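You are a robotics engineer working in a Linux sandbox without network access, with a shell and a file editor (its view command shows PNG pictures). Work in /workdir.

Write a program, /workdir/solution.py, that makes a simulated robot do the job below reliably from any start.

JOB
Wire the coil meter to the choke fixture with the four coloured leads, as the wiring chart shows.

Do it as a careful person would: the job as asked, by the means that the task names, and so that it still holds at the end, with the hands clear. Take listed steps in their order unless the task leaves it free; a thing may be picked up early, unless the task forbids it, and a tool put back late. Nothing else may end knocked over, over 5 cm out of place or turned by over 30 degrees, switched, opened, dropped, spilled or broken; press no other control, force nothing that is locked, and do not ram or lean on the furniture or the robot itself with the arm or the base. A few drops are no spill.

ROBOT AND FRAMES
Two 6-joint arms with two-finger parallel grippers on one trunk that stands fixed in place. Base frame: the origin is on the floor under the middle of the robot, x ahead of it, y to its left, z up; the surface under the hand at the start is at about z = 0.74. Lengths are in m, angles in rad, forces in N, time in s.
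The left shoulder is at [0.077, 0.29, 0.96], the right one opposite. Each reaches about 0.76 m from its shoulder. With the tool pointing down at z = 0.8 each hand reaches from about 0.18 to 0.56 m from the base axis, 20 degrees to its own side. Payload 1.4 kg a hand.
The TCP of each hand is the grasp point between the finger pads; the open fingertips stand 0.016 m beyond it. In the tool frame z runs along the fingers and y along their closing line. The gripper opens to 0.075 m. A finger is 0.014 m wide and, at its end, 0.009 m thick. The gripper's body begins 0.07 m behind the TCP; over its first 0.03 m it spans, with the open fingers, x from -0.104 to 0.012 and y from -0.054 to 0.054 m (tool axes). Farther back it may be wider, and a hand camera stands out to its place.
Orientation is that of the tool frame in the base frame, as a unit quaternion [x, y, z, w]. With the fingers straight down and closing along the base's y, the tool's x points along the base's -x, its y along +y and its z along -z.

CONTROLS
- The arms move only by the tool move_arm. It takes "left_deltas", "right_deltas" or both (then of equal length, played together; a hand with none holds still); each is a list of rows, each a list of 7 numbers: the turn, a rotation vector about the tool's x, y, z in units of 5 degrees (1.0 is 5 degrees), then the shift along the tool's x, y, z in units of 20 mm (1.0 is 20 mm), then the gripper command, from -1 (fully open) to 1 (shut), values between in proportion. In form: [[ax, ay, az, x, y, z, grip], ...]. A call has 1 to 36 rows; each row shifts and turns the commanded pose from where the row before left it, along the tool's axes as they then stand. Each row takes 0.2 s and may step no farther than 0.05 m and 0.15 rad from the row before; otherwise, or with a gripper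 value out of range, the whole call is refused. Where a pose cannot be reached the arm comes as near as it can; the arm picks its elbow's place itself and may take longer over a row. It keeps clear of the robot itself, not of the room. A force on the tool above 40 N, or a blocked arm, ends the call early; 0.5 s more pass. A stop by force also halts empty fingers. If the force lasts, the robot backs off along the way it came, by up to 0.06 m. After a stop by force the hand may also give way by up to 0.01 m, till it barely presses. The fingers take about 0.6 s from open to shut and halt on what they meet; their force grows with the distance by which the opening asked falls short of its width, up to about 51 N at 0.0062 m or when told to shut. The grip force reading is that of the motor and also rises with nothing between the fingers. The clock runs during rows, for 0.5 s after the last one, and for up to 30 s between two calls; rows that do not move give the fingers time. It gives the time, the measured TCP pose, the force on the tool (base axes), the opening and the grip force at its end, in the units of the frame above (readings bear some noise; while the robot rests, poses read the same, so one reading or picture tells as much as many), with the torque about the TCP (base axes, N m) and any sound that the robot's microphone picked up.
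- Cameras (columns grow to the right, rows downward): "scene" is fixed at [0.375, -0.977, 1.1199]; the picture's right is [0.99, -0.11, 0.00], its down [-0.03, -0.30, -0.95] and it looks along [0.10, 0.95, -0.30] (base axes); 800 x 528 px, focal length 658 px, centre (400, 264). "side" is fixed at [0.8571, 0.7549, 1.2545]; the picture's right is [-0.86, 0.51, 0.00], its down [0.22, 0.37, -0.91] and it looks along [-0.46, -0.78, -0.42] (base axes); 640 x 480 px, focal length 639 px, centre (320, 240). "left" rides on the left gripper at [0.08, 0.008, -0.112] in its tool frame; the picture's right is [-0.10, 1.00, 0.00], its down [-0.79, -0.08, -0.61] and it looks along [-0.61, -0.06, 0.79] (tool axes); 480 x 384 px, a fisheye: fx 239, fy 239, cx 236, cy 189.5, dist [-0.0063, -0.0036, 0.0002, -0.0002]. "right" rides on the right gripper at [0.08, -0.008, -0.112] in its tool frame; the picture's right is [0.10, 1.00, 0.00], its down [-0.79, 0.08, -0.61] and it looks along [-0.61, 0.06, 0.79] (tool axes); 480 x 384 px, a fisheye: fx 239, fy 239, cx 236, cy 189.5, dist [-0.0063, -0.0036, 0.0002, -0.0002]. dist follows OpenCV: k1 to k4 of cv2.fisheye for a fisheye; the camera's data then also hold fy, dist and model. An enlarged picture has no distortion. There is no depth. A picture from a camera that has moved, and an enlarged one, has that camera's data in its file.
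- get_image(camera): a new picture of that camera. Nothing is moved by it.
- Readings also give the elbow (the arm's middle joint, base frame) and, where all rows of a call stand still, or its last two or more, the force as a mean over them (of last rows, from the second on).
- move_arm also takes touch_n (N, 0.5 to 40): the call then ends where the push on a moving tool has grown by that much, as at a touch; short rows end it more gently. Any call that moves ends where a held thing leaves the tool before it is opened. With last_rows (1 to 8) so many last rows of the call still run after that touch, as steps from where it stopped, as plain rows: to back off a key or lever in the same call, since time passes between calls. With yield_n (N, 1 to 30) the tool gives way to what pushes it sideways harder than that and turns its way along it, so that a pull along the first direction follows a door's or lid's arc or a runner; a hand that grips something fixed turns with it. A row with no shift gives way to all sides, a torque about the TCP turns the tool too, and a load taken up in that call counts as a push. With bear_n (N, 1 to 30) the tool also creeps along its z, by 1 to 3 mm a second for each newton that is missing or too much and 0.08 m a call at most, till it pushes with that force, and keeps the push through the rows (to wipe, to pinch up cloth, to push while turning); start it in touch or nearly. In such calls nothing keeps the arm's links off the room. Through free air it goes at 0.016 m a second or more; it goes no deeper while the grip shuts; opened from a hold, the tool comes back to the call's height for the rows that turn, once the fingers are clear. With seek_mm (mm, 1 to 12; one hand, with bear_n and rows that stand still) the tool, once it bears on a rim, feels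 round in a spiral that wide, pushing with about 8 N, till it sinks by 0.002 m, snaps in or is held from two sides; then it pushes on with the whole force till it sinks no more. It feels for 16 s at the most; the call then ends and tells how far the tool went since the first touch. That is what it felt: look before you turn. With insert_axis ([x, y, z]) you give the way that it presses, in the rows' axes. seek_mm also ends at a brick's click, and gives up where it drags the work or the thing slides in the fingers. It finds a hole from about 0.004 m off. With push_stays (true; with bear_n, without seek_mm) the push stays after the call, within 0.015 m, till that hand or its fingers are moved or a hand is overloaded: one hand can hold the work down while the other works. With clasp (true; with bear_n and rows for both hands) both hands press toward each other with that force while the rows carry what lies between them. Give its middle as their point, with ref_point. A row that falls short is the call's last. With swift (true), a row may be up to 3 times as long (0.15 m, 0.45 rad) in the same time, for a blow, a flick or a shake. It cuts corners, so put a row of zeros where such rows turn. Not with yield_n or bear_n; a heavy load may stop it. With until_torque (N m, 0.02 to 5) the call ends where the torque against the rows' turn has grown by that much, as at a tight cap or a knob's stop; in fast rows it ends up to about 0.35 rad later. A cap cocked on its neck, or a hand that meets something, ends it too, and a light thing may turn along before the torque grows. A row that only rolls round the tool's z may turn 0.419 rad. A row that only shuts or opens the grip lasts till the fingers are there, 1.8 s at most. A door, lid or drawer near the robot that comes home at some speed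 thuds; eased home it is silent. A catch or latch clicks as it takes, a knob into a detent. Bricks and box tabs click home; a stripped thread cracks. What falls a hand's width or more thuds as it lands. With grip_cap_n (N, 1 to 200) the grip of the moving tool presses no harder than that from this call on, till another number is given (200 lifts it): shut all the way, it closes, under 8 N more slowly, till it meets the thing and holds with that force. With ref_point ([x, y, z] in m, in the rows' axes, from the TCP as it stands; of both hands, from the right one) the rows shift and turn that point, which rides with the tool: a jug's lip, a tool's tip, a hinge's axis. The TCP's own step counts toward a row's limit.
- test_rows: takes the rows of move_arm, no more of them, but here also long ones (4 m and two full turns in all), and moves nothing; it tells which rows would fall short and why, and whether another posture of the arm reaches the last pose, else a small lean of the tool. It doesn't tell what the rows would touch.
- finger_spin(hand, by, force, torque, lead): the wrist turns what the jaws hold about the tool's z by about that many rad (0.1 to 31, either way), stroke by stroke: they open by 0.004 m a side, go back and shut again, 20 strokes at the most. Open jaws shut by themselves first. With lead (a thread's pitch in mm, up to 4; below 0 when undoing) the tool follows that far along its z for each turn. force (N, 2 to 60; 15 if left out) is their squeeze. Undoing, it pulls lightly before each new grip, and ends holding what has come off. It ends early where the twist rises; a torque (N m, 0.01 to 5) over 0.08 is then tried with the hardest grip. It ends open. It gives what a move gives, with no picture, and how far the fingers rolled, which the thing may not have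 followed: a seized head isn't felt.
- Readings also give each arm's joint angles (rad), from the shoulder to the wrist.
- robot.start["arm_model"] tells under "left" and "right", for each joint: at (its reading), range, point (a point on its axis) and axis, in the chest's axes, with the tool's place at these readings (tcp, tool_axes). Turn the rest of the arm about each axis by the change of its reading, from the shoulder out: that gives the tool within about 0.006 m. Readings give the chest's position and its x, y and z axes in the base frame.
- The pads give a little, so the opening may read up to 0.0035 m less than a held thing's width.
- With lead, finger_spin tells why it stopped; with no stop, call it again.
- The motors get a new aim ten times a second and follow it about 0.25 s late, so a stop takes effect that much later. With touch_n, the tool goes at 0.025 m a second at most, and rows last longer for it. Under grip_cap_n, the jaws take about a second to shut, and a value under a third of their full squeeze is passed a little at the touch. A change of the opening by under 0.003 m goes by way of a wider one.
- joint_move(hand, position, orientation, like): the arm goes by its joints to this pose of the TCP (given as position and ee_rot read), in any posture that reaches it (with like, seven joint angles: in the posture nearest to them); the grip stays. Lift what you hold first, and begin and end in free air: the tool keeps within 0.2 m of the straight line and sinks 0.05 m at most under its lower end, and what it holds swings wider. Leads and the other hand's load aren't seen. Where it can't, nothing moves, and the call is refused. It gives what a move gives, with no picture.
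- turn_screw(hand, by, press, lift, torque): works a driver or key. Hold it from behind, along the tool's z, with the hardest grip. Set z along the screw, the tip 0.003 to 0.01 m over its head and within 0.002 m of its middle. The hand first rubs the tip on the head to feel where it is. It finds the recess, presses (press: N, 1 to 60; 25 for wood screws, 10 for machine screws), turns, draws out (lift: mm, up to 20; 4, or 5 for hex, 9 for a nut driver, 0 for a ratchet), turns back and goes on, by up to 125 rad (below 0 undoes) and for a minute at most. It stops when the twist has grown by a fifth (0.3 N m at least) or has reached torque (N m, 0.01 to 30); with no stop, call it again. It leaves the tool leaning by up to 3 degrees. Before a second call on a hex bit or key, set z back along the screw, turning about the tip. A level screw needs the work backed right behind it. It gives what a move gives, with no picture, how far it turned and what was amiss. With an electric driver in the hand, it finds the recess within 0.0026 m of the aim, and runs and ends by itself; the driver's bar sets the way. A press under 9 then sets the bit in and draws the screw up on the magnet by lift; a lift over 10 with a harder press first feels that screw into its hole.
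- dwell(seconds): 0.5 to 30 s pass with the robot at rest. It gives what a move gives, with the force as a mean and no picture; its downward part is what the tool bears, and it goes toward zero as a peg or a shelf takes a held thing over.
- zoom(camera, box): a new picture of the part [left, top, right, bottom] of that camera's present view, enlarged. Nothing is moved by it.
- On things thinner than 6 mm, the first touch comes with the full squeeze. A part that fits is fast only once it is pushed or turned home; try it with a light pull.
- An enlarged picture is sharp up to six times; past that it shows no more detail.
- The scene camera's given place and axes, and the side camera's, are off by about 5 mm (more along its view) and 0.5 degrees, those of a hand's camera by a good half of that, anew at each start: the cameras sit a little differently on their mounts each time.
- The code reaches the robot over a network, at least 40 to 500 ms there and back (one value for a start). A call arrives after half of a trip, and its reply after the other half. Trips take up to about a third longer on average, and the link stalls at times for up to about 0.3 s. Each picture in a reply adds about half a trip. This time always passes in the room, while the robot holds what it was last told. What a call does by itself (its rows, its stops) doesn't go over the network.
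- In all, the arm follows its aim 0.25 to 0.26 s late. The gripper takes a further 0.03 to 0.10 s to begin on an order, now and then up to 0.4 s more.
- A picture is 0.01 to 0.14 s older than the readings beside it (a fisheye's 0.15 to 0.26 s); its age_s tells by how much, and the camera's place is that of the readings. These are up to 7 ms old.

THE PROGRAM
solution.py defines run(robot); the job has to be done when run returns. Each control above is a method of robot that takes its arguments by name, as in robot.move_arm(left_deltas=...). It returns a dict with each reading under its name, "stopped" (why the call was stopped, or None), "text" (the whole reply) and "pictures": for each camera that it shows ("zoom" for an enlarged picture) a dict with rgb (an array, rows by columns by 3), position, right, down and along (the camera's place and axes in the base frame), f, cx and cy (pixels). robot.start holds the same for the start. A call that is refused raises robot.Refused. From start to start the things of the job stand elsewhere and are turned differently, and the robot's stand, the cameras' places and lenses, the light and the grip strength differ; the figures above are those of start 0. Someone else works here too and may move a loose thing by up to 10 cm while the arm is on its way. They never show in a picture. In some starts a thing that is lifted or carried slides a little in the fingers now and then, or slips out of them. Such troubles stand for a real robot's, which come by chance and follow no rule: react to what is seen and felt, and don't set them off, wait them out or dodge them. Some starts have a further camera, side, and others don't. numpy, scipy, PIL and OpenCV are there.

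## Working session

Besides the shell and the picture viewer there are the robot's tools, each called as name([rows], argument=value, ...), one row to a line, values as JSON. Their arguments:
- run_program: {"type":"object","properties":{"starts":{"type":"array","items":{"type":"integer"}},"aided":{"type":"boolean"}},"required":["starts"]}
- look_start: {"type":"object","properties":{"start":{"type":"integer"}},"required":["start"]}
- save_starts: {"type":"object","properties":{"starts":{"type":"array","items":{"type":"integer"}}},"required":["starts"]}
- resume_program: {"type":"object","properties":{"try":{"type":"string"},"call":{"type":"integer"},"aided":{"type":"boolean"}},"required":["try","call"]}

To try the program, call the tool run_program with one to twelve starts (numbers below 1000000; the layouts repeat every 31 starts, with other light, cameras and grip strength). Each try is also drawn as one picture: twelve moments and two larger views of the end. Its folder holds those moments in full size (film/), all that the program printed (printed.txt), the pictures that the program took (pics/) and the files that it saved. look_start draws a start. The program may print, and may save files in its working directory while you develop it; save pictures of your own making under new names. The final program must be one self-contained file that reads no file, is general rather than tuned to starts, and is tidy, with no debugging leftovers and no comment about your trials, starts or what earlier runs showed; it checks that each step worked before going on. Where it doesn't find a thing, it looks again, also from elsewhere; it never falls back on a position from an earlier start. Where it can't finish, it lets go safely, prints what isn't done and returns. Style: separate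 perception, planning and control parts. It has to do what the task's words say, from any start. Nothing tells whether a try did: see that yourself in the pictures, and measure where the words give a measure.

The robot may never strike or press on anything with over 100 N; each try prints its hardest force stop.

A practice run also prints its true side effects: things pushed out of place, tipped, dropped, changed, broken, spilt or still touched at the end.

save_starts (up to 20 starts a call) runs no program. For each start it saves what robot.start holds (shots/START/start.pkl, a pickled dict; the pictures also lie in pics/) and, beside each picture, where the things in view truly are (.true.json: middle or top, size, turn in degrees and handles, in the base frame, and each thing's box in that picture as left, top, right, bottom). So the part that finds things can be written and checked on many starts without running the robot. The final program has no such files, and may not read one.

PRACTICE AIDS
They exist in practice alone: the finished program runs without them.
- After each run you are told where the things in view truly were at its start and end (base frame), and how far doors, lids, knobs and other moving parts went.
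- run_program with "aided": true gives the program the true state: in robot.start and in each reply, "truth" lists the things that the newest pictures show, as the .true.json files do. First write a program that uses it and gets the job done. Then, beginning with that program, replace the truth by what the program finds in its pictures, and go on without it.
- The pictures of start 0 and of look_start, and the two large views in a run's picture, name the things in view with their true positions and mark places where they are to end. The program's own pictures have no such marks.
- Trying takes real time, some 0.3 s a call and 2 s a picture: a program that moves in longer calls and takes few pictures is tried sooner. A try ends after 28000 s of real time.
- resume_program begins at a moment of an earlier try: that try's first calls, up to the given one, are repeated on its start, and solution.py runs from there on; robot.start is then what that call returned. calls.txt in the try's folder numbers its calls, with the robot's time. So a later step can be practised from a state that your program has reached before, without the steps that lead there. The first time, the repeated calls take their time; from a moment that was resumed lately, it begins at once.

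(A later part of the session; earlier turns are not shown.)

```bash
cd /workdir; cat src/p40_chart.py src/p45_estimate.py src/p50_room.py src/p55_grips.py
```

```text
# ======================================================================
# Perception: the wiring chart
# ======================================================================

def bar_candidates(view, colour):
    """End points of the largest long, straight patches of a colour."""
    count, labels, stats, _ = cv2.connectedComponentsWithStats(
        np.uint8(coloured(view.rgb, colour) > 0.6))
    bars = []
    for k in 1 + np.argsort(-stats[1:, 4])[:5]:
        pixels = np.argwhere(labels == k)[:, ::-1]
        middle = pixels.mean(axis=0)
        if len(pixels) > 60:
            _, spread, axes = np.linalg.svd(pixels - middle, full_matrices=False)
            along = (pixels - middle) @ axes[0]
            if 4 * spread[1] < spread[0] < 20 * spread[1]:
                bars.append(np.array([pixels[along < along.min() + 2].mean(axis=0),
                                      pixels[along > along.max() - 2].mean(axis=0)]))
    return bars


def find_chart(view):
    """The chart's colours from the top down, and a map from (share of a bar, row) to rays.

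    The rays are given in a level frame that looks towards the chart: right, down, ahead.
    """
    best, least = None, 0.06
    for bars in itertools.product(*[bar_candidates(view, colour) for colour in COLOURS]):
        rays = view.rays(np.array(bars))
        ahead = unit(rays.mean(axis=(0, 1)))
        right = unit(np.cross(ahead, UP))
        frame = np.array([right, np.cross(ahead, right), ahead])
        flat = rays @ frame.T
        flat = flat[..., :2] / np.maximum(flat[..., 2:], 0.05)
        flat = np.array([bar[np.argsort(bar[:, 0])] for bar in flat])
        order = np.argsort(flat[..., 1].mean(axis=1))
        grid = np.array([(end, row) for row in range(4) for end in (0, 1)], float)
        warp, _ = cv2.findHomography(flat[order].reshape(-1, 2), grid)
        if warp is not None and abs(np.linalg.det(warp)) > 1e-9:
            misses = cv2.perspectiveTransform(flat[order].reshape(1, -1, 2), warp)[0] - grid
            error = np.abs(misses * [1, 0.25]).max()
            if error < least:
                warp = np.linalg.inv(warp)
                warp *= np.sign(warp[2] @ [0.5, 1.5, 1])
                best, least = ([COLOURS[k] for k in order], frame.T @ warp), error
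    return best


def chart_pixels(view, warp, shares, rows):
    share, row = np.meshgrid(shares, rows)
    return view.project(view.pose.p + unit(np.stack([share, row, 0 * row + 1], axis=-1) @ warp.T))


def chart_extent(view):
    """The middle and the size of the chart's table in a picture, in pixels; or None."""
    chart = find_chart(view)
    if chart is None:
        return None
    corners = chart_pixels(view, chart[1], [-0.45, 1.45], [-0.9, 3.9]).reshape(-1, 2)
    return (corners.min(axis=0) + corners.max(axis=0)) / 2, np.ptp(corners, axis=0).max()


def read_chart(view):
    """For each colour, the index of its socket on the meter and on the fixture; or None."""
    chart = find_chart(view)
    if chart is None:
        return None
    colours, warp = chart
    wiring = {colour: {} for colour in colours}
    for kind, share in ((METER, -0.19), (FIXTURE, 1.18)):
        for row, colour in enumerate(colours):
            pixels = chart_pixels(view, warp, share + np.linspace(-0.11, 0.11, 64),
                                  row + np.linspace(-0.5, 0.5, 64))
            likeness = read_glyph(sample(view.green, pixels), CHART_FONT, kind.sockets)
            second, first = np.sort(likeness)[-2:]
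            if first < 0.75 or first < second + 0.1 or not view.shows(pixels[32, 32]):
                return None
            wiring[colour][kind] = int(likeness.argmax())
        if len({ends[kind] for ends in wiring.values()}) < len(colours):
            return None
    return wiring


# ======================================================================
# Perception: where the hands and the boxes truly are
# ======================================================================

class Estimate:
    """A Kalman filter for the offset in each joint's reading and for the place of each box.

    The boxes stand level and at known heights, so every sighting of one also tells how the
    hand that saw it is truly placed.
    """

    SLOTS = {"left": np.arange(0, 6), "right": np.arange(6, 12),
             METER: np.arange(12, 15), FIXTURE: np.arange(15, 18)}

    def __init__(self):
        self.state, self.doubt, self.found = np.zeros(18), np.eye(18), set()

    def add_arm(self, side, chain, reading):
        shift = chain.jacobian(reading, chain.pose(reading).p)[:3]
        self.doubt[np.ix_(*[self.SLOTS[side]] * 2)] = np.linalg.inv(
            np.eye(6) / 0.05 ** 2 + shift.T @ shift / 0.008 ** 2)

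    def offsets(self, side):
        return self.state[self.SLOTS[side]]

    def box(self, kind):
        x, y, yaw = self.state[self.SLOTS[kind]]
        return Pose([x, y, kind.top], rotation(yaw * UP))

    def observe(self, side, chain, reading, kind, sighting):
        """Take in a sighting, given in the tool frame; False if it cannot be true."""
        arm, box = self.SLOTS[side], self.SLOTS[kind]
        for moved in (False, True)[kind not in self.found:]:
            prior, doubt = self.state.copy(), self.doubt.copy()
            doubt[arm, arm] += 0.001 ** 2
            doubt[box, box] += np.array([0.0004, 0.0004, 0.003]) ** 2
            if moved:
                seen = chain.pose(reading + prior[arm]) @ sighting.pose
                prior[box] = *seen.p[:2], heading(seen.R[:, 0])
                doubt[box], doubt[:, box] = 0, 0
                doubt[box, box] = 1
            state = prior
            for _ in range(3):
                seen = chain.pose(reading + state[arm]) @ sighting.pose
                x, y, yaw = state[box]
                miss = np.r_[[x, y, kind.top] - seen.p, rotation_vector(rotation(yaw * UP) @ seen.R.T)]
                slopes = np.zeros((6, 18))
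                slopes[:, arm] = chain.jacobian(reading + state[arm], seen.p)
                slopes[[0, 1, 5], box] = -1
                axes = np.kron(np.eye(2), seen.R)
                noise = (9 * axes @ sighting.doubt @ axes.T + np.diag([0.0007] * 3 + [0.004] * 3) ** 2
                         + 0.002 ** 2 * slopes[:, arm] @ slopes[:, arm].T)
                surprise = miss + slopes @ (state - prior)
                weight = np.linalg.inv(slopes @ doubt @ slopes.T + noise)
                gain = doubt @ slopes.T @ weight
                state = prior + gain @ surprise
            note("observe", side, kind.name, moved, sighting.met, miss * 1e3, surprise @ weight @ surprise, state[arm] * 57.3, state[box])  # DEV
            if surprise @ weight @ surprise < 35:
                self.state, self.doubt = state, doubt - gain @ slopes @ doubt
                self.found.add(kind)
                return True
        return False


# ======================================================================
# Planning: room for the hands
# ======================================================================

Block = namedtuple("Block", "pose low high")


def tool_axes(azimuth, tilt):
    """Fingers down and leaning by tilt towards the azimuth, with the camera behind them."""
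    return rotation(azimuth * UP) @ rotation([0, -tilt, 0]) @ np.diag([-1.0, 1.0, -1.0])


def hand_shape(opening):
    """Balls that fill out a hand: x, y, z in the tool frame, and radius."""
    balls = []
    for z, rear in np.linspace((FINGERTIP, -FINGER_HALF), (-0.054, -0.095), 11):
        half = finger_profile(z)[0] / 2
        balls += [(x, side * (opening / 2 + half), z - half / 2, half) for side in (-1, 1)
                  for x in np.linspace(rear + half, FINGER_HALF, 2 + int(-rear / 0.012))]
    balls += [(x, y, -0.085, 0.022) for x in np.linspace(-0.09, 0, 4)
              for y in np.linspace(-0.04, 0.04, 4)]
    balls += [(-0.044, 0, z, 0.04) for z in (-0.12, -0.15, -0.18)]
    balls += [(x, 0, -0.134, 0.016) for x in (0.02, 0.045, 0.07)] + [(0.096, 0, -0.131, 0.024)]
    return np.array(balls)


class Room:
    """What the hands have to keep clear of: trunk, bench, boxes, plugs and the bench's back."""

    TRUNK = Block(Pose(np.zeros(3)), (-1, -0.42, 0), (0.14, 0.42, 0.89))
    TABLE = Block(Pose(np.zeros(3)), (-1, -2, 0), (2, 2, BENCH - 0.006))
    UNEXPLORED = Block(Pose(np.zeros(3)), (0.3, -2, 0), (2, 2, BENCH + 0.11))

    def __init__(self, boxes, standing=(), lying=(), cables=()):
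        self.boxes = [Block(pose, low, high) for kind, pose in boxes.items() for low, high in
                      (((BOX_FRONT, -BOX_HALF, BENCH - kind.top), (BOX_BACK, BOX_HALF, 0)),
                       *kind.parts)]
        back = boxes[METER].p[0] + BOX_BACK + 0.025 if METER in boxes else 0.55
        self.back = Block(Pose([back, 0, BENCH], rotation([0, 0.45, 0])), (0, -2, -1), (1, 2, 1))
        size = np.array([PLUG_RADIUS, PLUG_RADIUS, PLUG_HALF])
        self.standing = [Block(pose, -size - 0.015 * UP, size) for pose in standing]
        self.lying = [Block(pose, -size, size) for pose in lying]
        self.cables = np.reshape(cables, (-1, 3))
        self.blocks = [self.TRUNK, self.TABLE, self.back, *self.boxes, *self.standing]
        if len(boxes) < len(KINDS):
            self.blocks.append(self.UNEXPLORED)

    @staticmethod
    def distances(points, blocks):
        """From each point to the nearest block; negative inside one."""
        nearest = np.full(len(points), np.inf)
        for pose, low, high in blocks:
            local = pose.local(points)
            out = np.maximum(low - local, local - high)
            nearest = np.minimum(nearest, np.linalg.norm(np.maximum(out, 0), axis=1)
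                                 + np.minimum(out.max(axis=1), 0))
        return nearest

    def clearance(self, tool, opening, blocks=None):
        """How far a hand is from touching anything."""
        balls = hand_shape(round(opening, 3))
        return float(np.min(self.distances(tool.apply(balls[:, :3]), self.blocks if blocks is None else blocks)
                            - balls[:, 3]))

    def in_sight(self, eye, point, margin=0.0):
        line = np.linspace(point, point + 0.2 * unit(eye - point), 60)
        return self.distances(line, [self.back, *self.boxes, *self.standing]).min() > margin

    def resting_place(self, eye, ray):
        """Where a plug seen along a ray would lie; None if that is no place for a loose plug."""
        line = np.linspace(eye, eye + ray * (BENCH + PLUG_RADIUS - eye[2]) / ray[2], 200)
        on_box = np.flatnonzero(self.distances(line - PLUG_RADIUS * UP, self.boxes) < 0)
        line = line[:on_box[0] + 1] if len(on_box) else line
        return line[-1] if self.distances(line, [self.TRUNK, self.back]).min() > 0 else None

    def cables_at(self, plug, before, behind, beside):
        """Whether a cable lies within a rectangle around a lying plug."""
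        _, y, z = plug.local(self.cables).T
        return bool(np.any((np.abs(y) < beside) & (z < before) & (z > -behind)))


class Arm:
    """An arm as the planner sees it, in true joint angles."""

    ELBOW = (0.5, 2.95)

    def __init__(self, side, chain, estimate):
        self.side, self.chain, self.estimate = side, chain, estimate

    @property
    def offsets(self):
        return self.estimate.offsets(self.side)

    def limits(self, margin):
        low = self.chain.limits[:, 0] + np.maximum(self.offsets, 0)
        high = self.chain.limits[:, 1] + np.minimum(self.offsets, 0)
        low[2], high[2] = self.ELBOW
        return low + margin, high - margin

    def nearest(self, pose, margin=0.03):
        return np.clip(self.chain.angles(pose), *self.limits(margin))

    def reaches(self, pose, margin=0.05):
        q, (low, high) = self.chain.angles(pose), self.limits(margin)
        return bool(np.all((low <= q) & (q <= high)))

    def outward(self, point):
        """The heading from the shoulder to a point."""
        return heading(point - self.chain.points[0])

    def line(self, start, goal):
        """Joint angles along the straight way between two poses."""
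        distance, angle = start.gap(goal)
        count = 1 + int(max(distance / 0.03, angle / 0.12))
        return [self.nearest(start.towards(goal, (k + 1) / count)) for k in range(count)]

    def raised(self, pose, opening, floor):
        """Joint angles above a pose with all of the hand over a floor, and leaning less."""
        balls = hand_shape(round(opening, 3))
        lean, q = pose.R[:, 2], self.nearest(pose)
        tilt = angle_between(lean, -UP)
        eased = pose.turned(rotation(unit(np.cross(lean, -UP)) * max(tilt - 0.6, 0)), pose.p)
        for _ in range(4):
            short = floor - np.min(self.chain.pose(q).apply(balls[:, :3])[:, 2] - balls[:, 3])
            if short > 0.004:
                eased = eased.shifted(short * UP)
                q = self.nearest(eased)
        return q

    def route(self, room, start, goal, opening, lowest):
        """Joint angles that lead over everything, and at least as high as lowest, to the goal."""
        best, widest = None, -np.inf
        for floor in np.arange(lowest, BENCH + 0.24, 0.03):
            up, down = (self.raised(pose, opening, floor) for pose in (start, goal))
            count = 2 + int(np.abs(down - up).max() / 0.08)
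            margin = min(room.clearance(self.chain.pose(q), opening)
                         for q in np.linspace(up, down, count))
            if margin > widest:
                best, widest = (up, down), margin
            if margin > 0.03:
                break
        up, down = best
        return [*self.line(start, self.chain.pose(up)), down, *self.line(self.chain.pose(down), goal)]

    def viewpoint(self, room, target, distance, tilts=(10, 20, 30, 0, 40), swing=0.0):
        """A pose from which the hand's camera sees a target clear of the fingers."""
        sight, camera = unit(np.array([-0.3, 0, 0.95])), np.array([0.08, 0, -0.112])
        for back in (0, -0.04, 0.04, 0.08):
            for tilt in np.radians(tilts):
                for share in (0.5, 0, 1):
                    axes = tool_axes(share * self.outward(target) + swing, tilt)
                    pose = Pose(target - axes @ (camera + (distance + back) * sight), axes)
                    if self.reaches(pose) and room.clearance(pose, 0.075) > 0.03:
                        return pose
        return None

    def watching_poses(self, room, socket, azimuth):
        """Poses, high on this arm's side, from which to watch the other hand at a socket."""
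        side, camera = np.sign(self.chain.points[0, 1]), np.array([0.08, 0, -0.112])
        for askew, distance in itertools.product((15, 30, 0, -15, 42, -30), (0.4, 0.46, 0.52)):
            facing = azimuth - side * np.radians(90 - askew)
            eye = socket - distance * bearing(facing) + 0.26 * UP
            if not all(room.in_sight(eye, socket + up * UP, 0.005) for up in (0.015, 0.03)):
                continue
            poses = (Pose(eye - axes @ camera, axes) for axes in (
                tool_axes(facing + side * ahead, tilt) for ahead in (0.5, 0.25, 0) for tilt in (0.7, 0.85)))
            yield from itertools.islice((pose for pose in poses if self.reaches(pose)
                                         and room.clearance(pose, 0.075) > 0.05), 1)


# ======================================================================
# Planning: taking, turning over and plugging in
# ======================================================================
# A lying plug is taken with the fingers leaning towards its pin, so that a quarter turn of the
# wrist stands it upright. That grip pushes it in until it stands by itself; a steeper grip then
# presses it home. A plug that cannot be taken that way is first moved to where it can.

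TIP_MARGIN = 0.0013
FIRST_STOP, SEATED_GAP = 0.004, 0.0018
STAND_FORCE, HOME_FORCE = 5.5, 18.0
CAGE_OPENING, PASSING_OPENING = 0.016, 0.026
JOINT_STIFFNESS = np.array([80.0, 80.0, 80.0, 10.0, 10.0, 10.0])

Grip = namedtuple("Grip", "tilt reversed")
PLUGGING_GRIP = Grip(np.radians(-32), False)
DRAWING_GRIPS = [Grip(np.radians(tilt), False) for tilt in (24, 12, 34, 0, -12)]
MOVING_GRIPS = [Grip(np.radians(tilt), reverse) for reverse in (False, True)
                for tilt in (0, 12, -12, 24, 34)]
Bench = namedtuple("Bench", "front right left")

# An arm takes a tracked plug with a grip. If spot is given it lays the plug there, and either
# changes to the plugging grip (regrip) or leaves it to be taken anew.
Pick = namedtuple("Pick", "arm track grip spot regrip")


def grip_pose(plug, grip, lift=0.0):
    """The tool's pose on a lying plug, with the fingertips by lift above what it lies on."""
    axes = tool_axes(heading(plug.R[:, 2]) + (0 if grip.reversed else np.pi), grip.tilt)
    height = lift + TIP_MARGIN + FINGER_HALF * abs(np.sin(grip.tilt))
    return Pose(plug.p + (height - PLUG_RADIUS) * UP - FINGERTIP * axes[:, 2], axes)


def held_pose(grip):
    """Where a plug sits in the hand with a grip."""
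    plug = lying_plug(np.zeros(3), 0)
    return grip_pose(plug, grip).inverse() @ plug


def loaded(arm, q, point, force):
    """How much farther the soft joints have to be sent to push with a force at a point."""
    return arm.chain.jacobian(q, point)[:3].T @ force / JOINT_STIFFNESS


def can_press(arm, room, tool, socket, force):
    """Whether the arm reaches a pose, and the farther pose that makes it push, with room to spare."""
    if not arm.reaches(tool) or room.clearance(tool, PASSING_OPENING) < 0.002:
        return False
    q = arm.chain.angles(tool)
    farther = arm.chain.pose(q + loaded(arm, q, socket, -force * UP))
    return arm.reaches(farther, 0.02) and room.clearance(farther, 0.013, [Room.TRUNK]) > 0.008


def homing_pose(arm, room, socket, azimuth):
    """The steepest grip on a standing plug that can press it home."""
    for tilt in np.radians([20, 26, 32, 38, 44]):
        axes = tool_axes(azimuth, tilt)
        tool = Pose(socket + (FIRST_STOP + PLUG_HALF - 0.001) * UP - FINGERTIP * axes[:, 2], axes)
        if can_press(arm, room, tool, socket, HOME_FORCE):
            return tool
    return None


def plugging_azimuth(arm, room, box, socket, held=held_pose(PLUGGING_GRIP)):
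    """The direction from which an arm best brings a plug to a socket; None if it cannot."""
    square, outward = heading(box.R[:, 0]), arm.outward(socket)
    for azimuth in sorted(square + np.radians(np.arange(-50, 51, 5)),
                          key=lambda a: (a - square) ** 2 + 0.6 * (a - outward) ** 2):
        tool = upright_plug(socket, azimuth, FIRST_STOP) @ held.inverse()
        if (can_press(arm, room, tool, socket, STAND_FORCE)
                and arm.reaches(tool.shifted(0.04 * UP)) and homing_pose(arm, room, socket, azimuth)):
            return azimuth
    return None


def can_take(arm, room, plug, grip, slack=0.0):
    """Whether an arm can set its fingers round a plug; slack is room to spare."""
    tool = grip_pose(plug, grip, 0.008)
    others = [block for block in room.lying if np.linalg.norm(block.pose.p - plug.p) > 0.01]
    return (all(arm.reaches(tool.shifted(up * UP), 0.03 + 5 * slack) for up in (-0.008, 0.02))
            and room.clearance(tool, 0.024, [room.TRUNK, room.back, *room.boxes, *room.standing])
            > 0.003 + slack
            and (not others or room.clearance(grip_pose(plug, grip), 0.018, others) > 0.5 * slack))


def laying_spots(room, plug, socket, mate, bench):
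    """Free places on the bench for a plug: those clear of cables first, and the nearest first."""
    others = [block for block in room.lying if np.linalg.norm(block.pose.p - plug.p) > 0.01]
    x, y, turn = (v.ravel() for v in np.meshgrid(np.arange(bench.front + 0.04, 0.48, 0.015),
                                                 np.arange(bench.right, bench.left, 0.03),
                                                 np.radians(np.arange(-75, 76, 15))))
    places = np.column_stack([x, y, np.full(len(x), BENCH + PLUG_RADIUS)])
    pins = -np.column_stack([np.cos(turn), np.sin(turn), 0 * turn])
    free = np.all([room.distances(places + along * pins, others + room.boxes) > 0.03
                   for along in (0.025, -0.015)], axis=0)
    if mate is not None:
        free &= np.linalg.norm(places - mate, axis=1) < 0.36
    costs = (np.linalg.norm(places - plug.p, axis=1) + 0.4 * np.linalg.norm(places - socket, axis=1)
             + 0.05 * np.abs(turn) + 0.07 * np.arccos(np.clip(pins @ plug.R[:, 2], -1, 1)))
    crossed = []
    for k in np.flatnonzero(free)[np.argsort(costs[free])]:
        spot = lying_plug(places[k], np.pi + turn[k])
        if room.cables_at(spot, 0.035, 0.04, 0.025):
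            crossed.append(spot)
        else:
            yield spot
    yield from crossed


def possible_picks(arms, pluggers, room, tracks, socket, mate, bench):
    """Ways to get one of some plugs ready for a socket, the most direct first."""
    tracks = sorted(tracks, key=lambda track: np.linalg.norm(track.pose.p - socket))
    for track, arm in itertools.product(tracks, pluggers):
        plug = levelled(track.pose)
        if (plug.p[2] < BENCH + 0.015 and not room.cables_at(plug, 0.012, 0.03, 0.018)
                and can_take(arm, room, plug, PLUGGING_GRIP, 0.002)):
            yield Pick(arm, track, PLUGGING_GRIP, None, False)
    for regrip, track in itertools.product((True, False), tracks):
        plug = levelled(track.pose)
        holds = [(arm, grip) for grip in MOVING_GRIPS for arm in (pluggers if regrip else arms)
                 if not (regrip and grip.reversed) and can_take(arm, room, plug, grip, 0.002)]
        for spot in laying_spots(room, plug, socket, mate, bench):
            if not holds:
                break
            takers = [arm for arm in pluggers
                      if can_take(arm, room, spot, PLUGGING_GRIP, 0.006 if regrip else 0.015)]
            for arm, grip in list(holds):
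                if (arm in takers if regrip else takers) and can_take(arm, room, spot, grip, 0.005):
                    holds.remove((arm, grip))
                    yield Pick(arm, track, grip, spot, regrip)


def run_in(arm, room, tool, direction):
    """Poses by which a hand sinks to a pose along a direction, so that a cable trails behind."""
    for run in (0.09, 0.06, 0.03, 0):
        way = [tool.shifted(up * UP - share * run * direction)
               for share, up in ((1, 0.045), (0.5, 0.018), (0, 0.008))]
        if all(arm.reaches(pose, 0.02) and room.clearance(pose, 0.013) > 0.008 for pose in way[:2]):
            break
    return way


def drawing_pose(arm, room, box, mate):
    """A pose up and out from a box's outer front corner, towards which a lead is drawn from under it."""
    side = np.sign(arm.chain.points[0, 1])
    corner = box.apply([BOX_FRONT, side * BOX_HALF, BENCH - box.p[2]])
    for length, rise, turn, tilt, askew in itertools.product(
            (0.47, 0.4, 0.33), np.radians([45, 38, 30]), np.radians([115, 100, 130]),
            np.radians([15, 25, 35]), np.radians([0, 20, 40, 60])):
        place = corner + length * (np.cos(rise) * bearing(side * turn) + np.sin(rise) * UP)
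        pose = Pose(place, tool_axes(side * (turn + askew - np.pi), tilt))
        if (arm.reaches(pose) and room.clearance(pose, 0.013) > 0.04
                and (mate is None or np.linalg.norm(place - mate) < 0.45)):
            return pose
    return None


def squared(held):
    """A plug's pose in the hand once the closing fingers have squared it up between them."""
    pin = unit(held.R[:, 2] * [1, 0, 1])
    return Pose(held.p * [1, 0, 1], turn_onto(held.R[:, 2], pin) @ held.R)
```

```bash
cd /workdir; cat src/p60_hand.py src/p70_cell.py
```

```text
# ======================================================================
# Control: one hand
# ======================================================================

class Hand(Arm):
    """An arm with its gripper and camera; it makes up for the sag and friction of its joints."""

    PLAY = 1e-3 * np.array([2, 3, 3, 4, 3, 3])
    WIDE, FREE_STRAIN, MOST_STRAIN = 0.075, 0.015, 0.09

    def __init__(self, robot, side, estimate):
        start = robot.start
        chest = Pose(start["chest position"], nearest_rotation(np.transpose(start["chest axes"])))
        super().__init__(side, Chain(start["arm_model"][side], chest), estimate)
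        self.robot = robot
        self.read(start)
        estimate.add_arm(side, self.chain, self.reading)
        self.aim, self.sag, self.sense = self.reading, np.zeros(6), np.zeros(6)
        self.opening, self.snagged, self.unsure = self.WIDE, False, False
        self.lens = View(start["pictures"][side])
        self.mount = self.pose.inverse() @ self.lens.pose

    def read(self, reply):
        axes = Rotation.from_quat(reply[self.side + "_ee_rot"]).as_matrix()
        self.reading = self.chain.angles(Pose(reply[self.side + "_position"], axes))
        self.width = reply[self.side + "_grip_width"]
        self.force = np.array(reply[self.side + "_force"])

    @property
    def angles(self):
        return self.reading + self.offsets

    @property
    def pose(self):
        return self.chain.pose(self.angles)

    @property
    def holds_plug(self):
        return self.opening == 0 and 1.3 * PLUG_RADIUS < self.width < 2.1 * PLUG_RADIUS

    @property
    def fingers(self):
        return Fingers(self.pose, self.width)

    @property
    def lag(self):
        """How far each joint falls short of its command, beyond its known sag and play."""
        return self.aim - self.reading - self.PLAY * self.sense - self.sag

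    @property
    def strain(self):
        """How far something holds the hand back from where it was sent."""
        return float(np.linalg.norm(self.chain.jacobian(self.angles, self.pose.p)[:3] @ self.lag))

    def look(self, point=None, span=None):
        """A picture from this hand, or an enlarged one of the span around a point."""
        self.lens.pose = self.pose @ self.mount
        if point is None:
            picture = self.robot.get_image(camera=self.side)["pictures"][self.side]
        else:
            picture = enlarged(self.robot, self.side, self.lens, self.lens.project(point),
                               span * self.lens.scale_at(point))
        view = View(picture)
        view.pose = self.lens.pose
        record(self, view)  # DEV
        return view

    def rows(self, aims, pace):
        """Rows that lead the commanded pose through these joint angles, easing in and out."""
        way = [self.aim]
        for aim in aims:
            way += list(np.linspace(way[-1], aim, 2 + int(np.abs(aim - way[-1]).max() / 0.1))[1:])
        poses = [self.chain.pose(q) for q in way]
        effort = np.cumsum([0] + [max(np.divide(a.gap(b), (0.04, 0.12))) / pace + 1e-6
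                                  for a, b in itertools.pairwise(poses)])
        steps = np.array([0.35])
        while steps.sum() < effort[-1]:
            ramp = 0.35 * np.arange(1, len(steps) + 2)
            steps = np.minimum(np.minimum(ramp, ramp[::-1]), 1)
        marks = np.cumsum(steps) / steps.sum() * effort[-1]
        stations = np.transpose([np.interp(marks, effort, joint) for joint in np.transpose(way)])
        poses = [poses[0]] + [self.chain.pose(q) for q in stations]
        return [self.row(a.inverse() @ b) for a, b in itertools.pairwise(poses)]

    def row(self, step=Pose(np.zeros(3))):
        return [*map(float, np.degrees(rotation_vector(step.R)) / 5), *map(float, step.p / 0.02),
                float(1 - 2 * self.opening / self.WIDE)]

    def play(self, rows):
        """Play rows; False if they were cut short, which also resets the commanded pose."""
        for first in range(0, len(rows), 36):
            reply = self.robot.move_arm(**{self.side + "_deltas": rows[first:first + 36]})
            self.read(reply)
            note("play", self.side, len(rows), self.pose.p, "strain", self.strain * 1e3, "F", reply[self.side + "_force"], "w", self.width, odd(reply))  # DEV
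            if reply["stopped"] or "out of reach" in reply["text"]:
                self.aim, self.unsure = self.reading + self.sag, True
                return False
        return True

    def aims(self, path):
        """What to command for a path of true joint angles."""
        aims = []
        for before, q in itertools.pairwise([self.angles, *path]):
            self.sense = np.where(np.abs(q - before) > 0.0012, np.sign(q - before), self.sense)
            aims.append(q - self.offsets + self.sag + self.PLAY * self.sense)
        return aims

    def send(self, *legs, pace=1.0):
        """Play lists of commanded joint angles, with a short rest after each."""
        rows = []
        for leg in legs:
            leg = np.clip(leg, self.chain.limits[:, 0] + 0.005, self.chain.limits[:, 1] - 0.005)
            rows += self.rows(leg, pace) + [self.row()]
            self.aim = leg[-1]
        return self.play(rows)

    def follow(self, path, pace=1.0, clear=False):
        """Move, and learn from it how far the joints sag here; clear says that the end is in free air.

        After a stop it is not known what the arm was last told, so that is learnt instead.
        """
        arrived, free = self.send(self.aims(path), pace=pace), self.strain < self.FREE_STRAIN
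        if arrived and (self.unsure or (clear and not free)):
            self.aim, self.unsure = self.aim - self.lag, not clear
        elif free:
            self.sag = self.sag + self.lag
        return arrived and free

    def stages(self, path, length):
        """A path cut into pieces over which the hand moves by about this length."""
        way = [q for a, b in itertools.pairwise([self.angles, *path])
               for q in np.linspace(a, b, 2 + int(np.abs(b - a).max() / 0.04))[1:]]
        places = np.array([self.pose.p] + [self.chain.pose(q).p for q in way])
        covered = np.cumsum(np.linalg.norm(np.diff(places, axis=0), axis=1))
        count = 1 + int(covered[-1] / length)
        ends = np.searchsorted(covered, covered[-1] * np.arange(1, count) / count)
        return [list(piece) for piece in np.split(np.array(way), ends) if len(piece)]

    def carry(self, path):
        """Follow a path with a plug in short stages; if its lead holds it back, go back again."""
        done, self.snagged = [self.angles], False
        for stage in self.stages(path, 0.075):
            arrived = self.send(self.aims(stage))
            if not self.holds_plug:
                return False
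            done += stage
            if not arrived or self.strain > self.FREE_STRAIN:
                self.snagged = arrived
                note("SNAG", self.strain * 1e3, self.pose.p)  # DEV
                self.send(self.aims(done[-2::-1]), pace=0.7)
                return False
        self.sag = self.sag + self.lag
        return True

    def tug(self, path):
        """Pull a lead along a path until it comes free, or until it takes too much force."""
        taut = False
        for stage in self.stages(path, 0.04):
            if not self.send(self.aims(stage), pace=0.5) or not self.holds_plug:
                break
            note("TUG", self.strain * 1e3, self.pose.p)  # DEV
            if self.strain > self.MOST_STRAIN or (taut and self.strain < 0.6 * self.FREE_STRAIN):
                break
            taut |= self.strain > self.FREE_STRAIN

    def glide(self, *goals, pace=0.6):
        """Move in straight lines through some poses."""
        return self.follow([q for a, b in itertools.pairwise([self.pose, *goals])
                            for q in self.line(a, b)], pace)

    def touch_down(self, goal):
        """Lower the hand a little past a pose, and on until it rests lightly on something."""
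        for depth in (0.002, 0.006, 0.01):
            self.send(self.aims(self.line(self.pose, goal.shifted(-depth * UP))), pace=0.3)
            if self.pose.p[2] > goal.p[2] - depth + 0.001 and self.force[2] > 1.5:
                return True
        return False

    def press(self, point, stages, rest):
        """Push a point down in stages of (depth, force), then ease off at the depth rest."""
        poses = [self.pose.shifted(-depth * UP) for depth, _ in stages]
        path = [self.nearest(pose, 0) for pose in poses]
        pushing = [aim + loaded(self, q, point - depth * UP, -force * UP)
                   for aim, q, (depth, force) in zip(self.aims(path), path, stages)]
        eased = self.aims([self.nearest(self.pose.shifted(-rest * UP), 0)])
        return self.send(pushing, pushing[-1:], eased, pace=0.25)

    def set_opening(self, opening):
        self.opening = opening
        self.play([self.row()])


def enlarged(robot, camera, lens, middle, size):
    """The picture of a square of a camera's view, kept within that view."""
    size = int(np.clip(size, 80, min(lens.size) - 2))
    left, top = (int(v) for v in np.clip(middle - size / 2, 0, lens.size - size))
    return robot.zoom(camera=camera, box=[left, top, left + size, top + size])["pictures"]["zoom"]


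# ======================================================================
# Control: looking and getting about
# ======================================================================

class CannotFinish(Exception):
    """Something that the job needs was not found."""


class Cell:
    """What is known about the bench, and the moves and looks that keep it up to date."""

    def __init__(self, robot):
        self.robot = robot
        self.estimate = Estimate()
        self.hands = [Hand(robot, side, self.estimate) for side in ("left", "right")]
        self.unparked = set(self.hands)
        self.wiring = self.bench = None
        self.lying = {colour: [] for colour in COLOURS}
        self.cables = {colour: np.zeros((0, 3)) for colour in COLOURS}
        self.standing = {}

    def socket(self, colour, kind, box=None):
        return (box or self.estimate.box(kind)).apply(socket_place(self.wiring[colour][kind]))

    def mate(self, colour, kind):
        """Where the other end of a lead is plugged in, if it is."""
        other = next(other for other in KINDS if other is not kind)
        return self.socket(colour, other) if (colour, other) in self.standing else None

    def room(self, colour=None, kind=None):
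        """The obstacles, less the cable of a lead in work and its plug on a box."""
        return Room({kind: self.estimate.box(kind) for kind in self.estimate.found},
                    [upright_plug(self.socket(*end), 0, 0) for end in self.standing if end != (colour, kind)],
                    [track.pose for tracks in self.lying.values() for track in tracks],
                    np.vstack([points for other, points in self.cables.items() if other != colour]))

    def hands_near(self, point):
        return sorted(self.hands, key=lambda hand: np.linalg.norm(hand.chain.points[0] - point))

    def way(self, hand, goal, *onward):
        """A hand's path over all that is in the way to a pose, and on through others."""
        far = np.linalg.norm((goal.p - hand.pose.p)[:2]) > 0.16
        path = hand.route(self.room(), hand.pose, goal, max(hand.opening, hand.width),
                          BENCH + (0.15 if far else 0.03))
        return path + [q for a, b in itertools.pairwise([goal, *onward]) for q in hand.line(a, b)]

    def make_way(self, hand):
        for other in self.unparked - {hand}:
            self.park(other)
        self.unparked.add(hand)

    def cross(self, hand, goal):
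        self.unparked.add(hand)
        return any(hand.follow(self.way(hand, goal), clear=True) for _ in range(2))

    def travel(self, hand, goal):
        """Bring an empty hand to a pose, with the other hand parked."""
        self.make_way(hand)
        return self.cross(hand, goal)

    def carry(self, hand, goal, *onward):
        self.make_way(hand)
        return hand.carry(self.way(hand, goal, *onward))

    def park(self, hand):
        shoulder = hand.chain.points[0]
        outward = np.sign(shoulder[1]) * np.radians(50)
        place = shoulder * [1, 1, 0] + 0.26 * bearing(outward) + (BENCH + 0.25) * UP
        self.cross(hand, Pose(place, tool_axes(outward, 0.15)))
        self.unparked.discard(hand)

    def go_to_see(self, hand, target, distance, **wishes):
        pose = hand.viewpoint(self.room(), np.array(target), distance, **wishes)
        note("go_to_see", hand.side, target, pose and pose.p)  # DEV
        return pose is not None and self.travel(hand, pose)

    def take_in(self, hand, kind, sighting):
        """Learn from a sighting of a box; gives that box's pose as seen, or None."""
        if sighting is None or sighting.met < 100:
            note("no sighting", kind.name, sighting and sighting.met)  # DEV
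            return None
        seen = hand.pose.inverse() @ sighting.pose
        if not self.estimate.observe(hand.side, hand.chain, hand.reading, kind,
                                     sighting._replace(pose=seen)):
            return None
        return hand.pose @ seen

    def measure(self, hand, kind):
        """Measure a box from where a hand is; if it is not where expected, search the view."""
        def closely(guess):
            view = hand.look(guess.p, 0.25)
            return self.take_in(hand, kind, measure_box(view, kind, guess, 0.04)) is not None

        if kind in self.estimate.found and closely(self.estimate.box(kind)):
            return True
        rough = find_box(hand.look(), kind)
        return rough is not None and closely(rough.pose)

    def locate_box(self, kind, hands):
        """Look for a box, where it was last seen first and then all over the bench."""
        places = [self.estimate.box(kind).p] if kind in self.estimate.found else []
        places += [(x, y, kind.top) for x in (0.45, 0.55, 0.35) for y in (0, 0.2, -0.2)]
        for place, hand in itertools.product(places, hands):
            if self.go_to_see(hand, place, 0.28, tilts=(25, 35, 15)) and self.measure(hand, kind):
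                return
        raise CannotFinish(f"the {kind.name} was not found")

    def view_of_box(self, hand, kind, point, span, by_labels):
        """A close view round a point, and a box's pose as that view shows it (or None)."""
        view, box = hand.look(point, span), self.estimate.box(kind)
        sighting = (measure_box(view, kind, box, 0.03) if by_labels
                    else fit_box(view, kind, align_box(view, kind, box, 0.01)))
        box = self.take_in(hand, kind, sighting)
        return view.placed(hand.pose @ hand.mount), box

    def locate_camera(self, hand):
        place = locate_camera(hand.look(hand.pose.p, 0.16).placed(hand.mount), hand.width)
        note("camera", hand.side, hand.mount.p * 1e3, place is not None and place * 1e3)  # DEV
        if place is not None:
            hand.mount.p = place
        return place is not None

    def chart_views(self):
        """Pictures that may show the chart: from the fixed cameras, then from the hands."""
        def with_closer(camera, view):
            yield view
            extent = chart_extent(view)
            if extent is not None:
                yield View(enlarged(self.robot, camera, view, *extent)).placed(view.pose)

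        for camera in ("scene", "side"):
            if camera in self.robot.start["pictures"]:
                yield from with_closer(camera, View(self.robot.start["pictures"][camera]))
        behind = self.estimate.box(FIXTURE).p * [0, 1, 0] + [self.estimate.box(METER).p[0] + 0.27, 0, 0]
        for aside, distance in itertools.product((-0.08, 0.12, -0.28, 0.32), (0.48, 0.56)):
            target = behind + [0, aside, BENCH + 0.12]
            hand = self.hands_near(target)[0]
            if self.go_to_see(hand, target, distance, tilts=(52, 45, 60)):
                yield from with_closer(hand.side, hand.look())

    def loose_count(self, colour):
        return sum((colour, kind) not in self.standing for kind in KINDS)

    def remember(self, colour, tracks):
        """Put plugs just seen in the place of those known before."""
        others = [old for old in self.lying[colour]
                  if all(np.linalg.norm(old.pose.p - new.pose.p) > 0.02 for new in tracks)]
        self.lying[colour] = (tracks + others)[:self.loose_count(colour)]

    def forget(self, colour, track):
        self.lying[colour] = [other for other in self.lying[colour]
                              if np.linalg.norm(other.pose.p - track.pose.p) > 0.01]

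    def plug_places(self, view, colour):
        """Where a wide view may show loose plugs of a lead."""
        room, eye = self.room(), view.pose.p
        plugged = [self.socket(*end) + up * UP for end in self.standing if end[0] == colour
                   for up in (0.005, 0.02, 0.035)]
        places = [room.resting_place(eye, ray) for ray in thick_spots(view, colour)
                  if all(np.linalg.norm(np.cross(ray, point - eye)) > 0.011 for point in plugged)]
        return [place for place in places if place is not None]

    def notice_leads(self, view):
        """Bring what is known of all loose plugs and cables up to date with a wide view."""
        for colour in COLOURS:
            old = self.cables[colour]
            self.cables[colour] = np.vstack([old[~view.shows(view.project(old))], cable_points(view, colour)])
            places = self.plug_places(view, colour) if self.loose_count(colour) else []
            found = distinct(plug_near(view, colour, place, 0.002, 0.02, 0.8) for place in places)
            self.remember(colour, found)
            note("noticed", colour, [(t.pose.p, heading(t.pose.R[:, 2]) * 57.3) for t in found]) if found else 0  # DEV

    def side_places(self):
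        """Where to look for leads: beside and between the boxes, nearer and farther."""
        middle = np.mean([self.estimate.box(kind).p for kind in KINDS], axis=0) * [1, 1, 0]
        return [middle + [x, y, BENCH] for x in (-0.08, -0.17, 0.03) for y in (0.38, -0.38, 0)]

    def locate_plugs(self, colour):
        """The loose plugs of a lead, looked for where last seen first and then all over."""
        places = [(track.pose.p, 0.22) for track in self.lying[colour]]
        places += [(place, 0.33) for place in self.side_places()]
        for place, distance in places:
            hand = next((h for h in self.hands_near(place) if self.go_to_see(h, place, distance)), None)
            if hand is None:
                continue
            view = hand.look()
            self.notice_leads(view)
            tracks = self.measure_plugs(hand, colour, self.plug_places(view, colour))
            if tracks:
                self.remember(colour, tracks)
                return tracks
        return []

    def measure_plugs(self, hand, colour, places):
        """The plugs that closer pictures show at some places."""
        tracks, view = [], None
        for place in places[:4]:
            if len(tracks) == self.loose_count(colour):
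                break
            if view is None or not view.shows(view.project(place), 70):
                view = hand.look(place, 0.15)
            tracks = distinct([*tracks, plug_near(view, colour, place, 0.003, 0.12, 0.8)
                               or plug_near(view, colour, place, 0.02, 0.6, 0.65)])
        return tracks

    def inspect(self, kind):
        """Look at the plugs on a box, from several sides if need be, and note how each sits."""
        unseen = [colour for colour in COLOURS if (colour, kind) in self.standing]
        for swing, hand in itertools.product((0, 0.45, -0.45), self.hands_near(self.estimate.box(kind).p)):
            middle = self.estimate.box(kind).p + 0.012 * UP
            if unseen and self.go_to_see(hand, middle, 0.3, tilts=(42, 35, 50), swing=swing):
                view, box = self.view_of_box(hand, kind, middle, 0.23, True)
                if box is None:
                    self.measure(hand, kind)
                for colour in list(unseen) if box else ():
                    gap = standing_gap(view, colour, self.socket(colour, kind, box))
                    note("CHECK", colour, kind.name, gap and gap * 1e3, truth(colour))  # DEV
                    if gap is not None:
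                        self.standing[colour, kind] = gap
                        unseen.remove(colour)
        for colour in unseen:
            del self.standing[colour, kind]

    def survey(self):
        """Find the boxes, calibrate both hands on them, read the chart and find the leads."""
        for hand, kind in zip(self.hands, KINDS):
            self.locate_camera(hand)
            self.measure(hand, kind)
        for kind in KINDS:
            if kind not in self.estimate.found:
                self.locate_box(kind, self.hands)
        meter = self.estimate.box(METER).p
        self.bench = Bench(meter[0] - 0.215, meter[1] - 0.55, meter[1] + 0.4)
        for hand, place, kinds in zip(self.hands, self.side_places(), (KINDS[::-1], KINDS)):
            for kind in kinds:
                if self.go_to_see(hand, self.estimate.box(kind).p, 0.24, tilts=(30, 40, 20)):
                    self.measure(hand, kind)
            if self.go_to_see(hand, place, 0.34):
                self.notice_leads(hand.look())
            far = place * [1, 1, 1] + [0.14, -0.06 * np.sign(place[1]), 0]  # DEV
            if self.go_to_see(hand, far, 0.4, tilts=(28, 35, 20)):  # DEV
                hand.look()  # DEV
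                hand.look(far + [-0.03, 0, 0], 0.42)  # DEV
                note("far", hand.side, far)  # DEV
        self.wiring = next(filter(None, map(read_chart, self.chart_views())), None)
        if self.wiring is None:
            raise CannotFinish("the wiring chart could not be read")
        note("wiring", {c: [k.sockets[i] for k, i in e.items()] for c, e in self.wiring.items()})  # DEV
```

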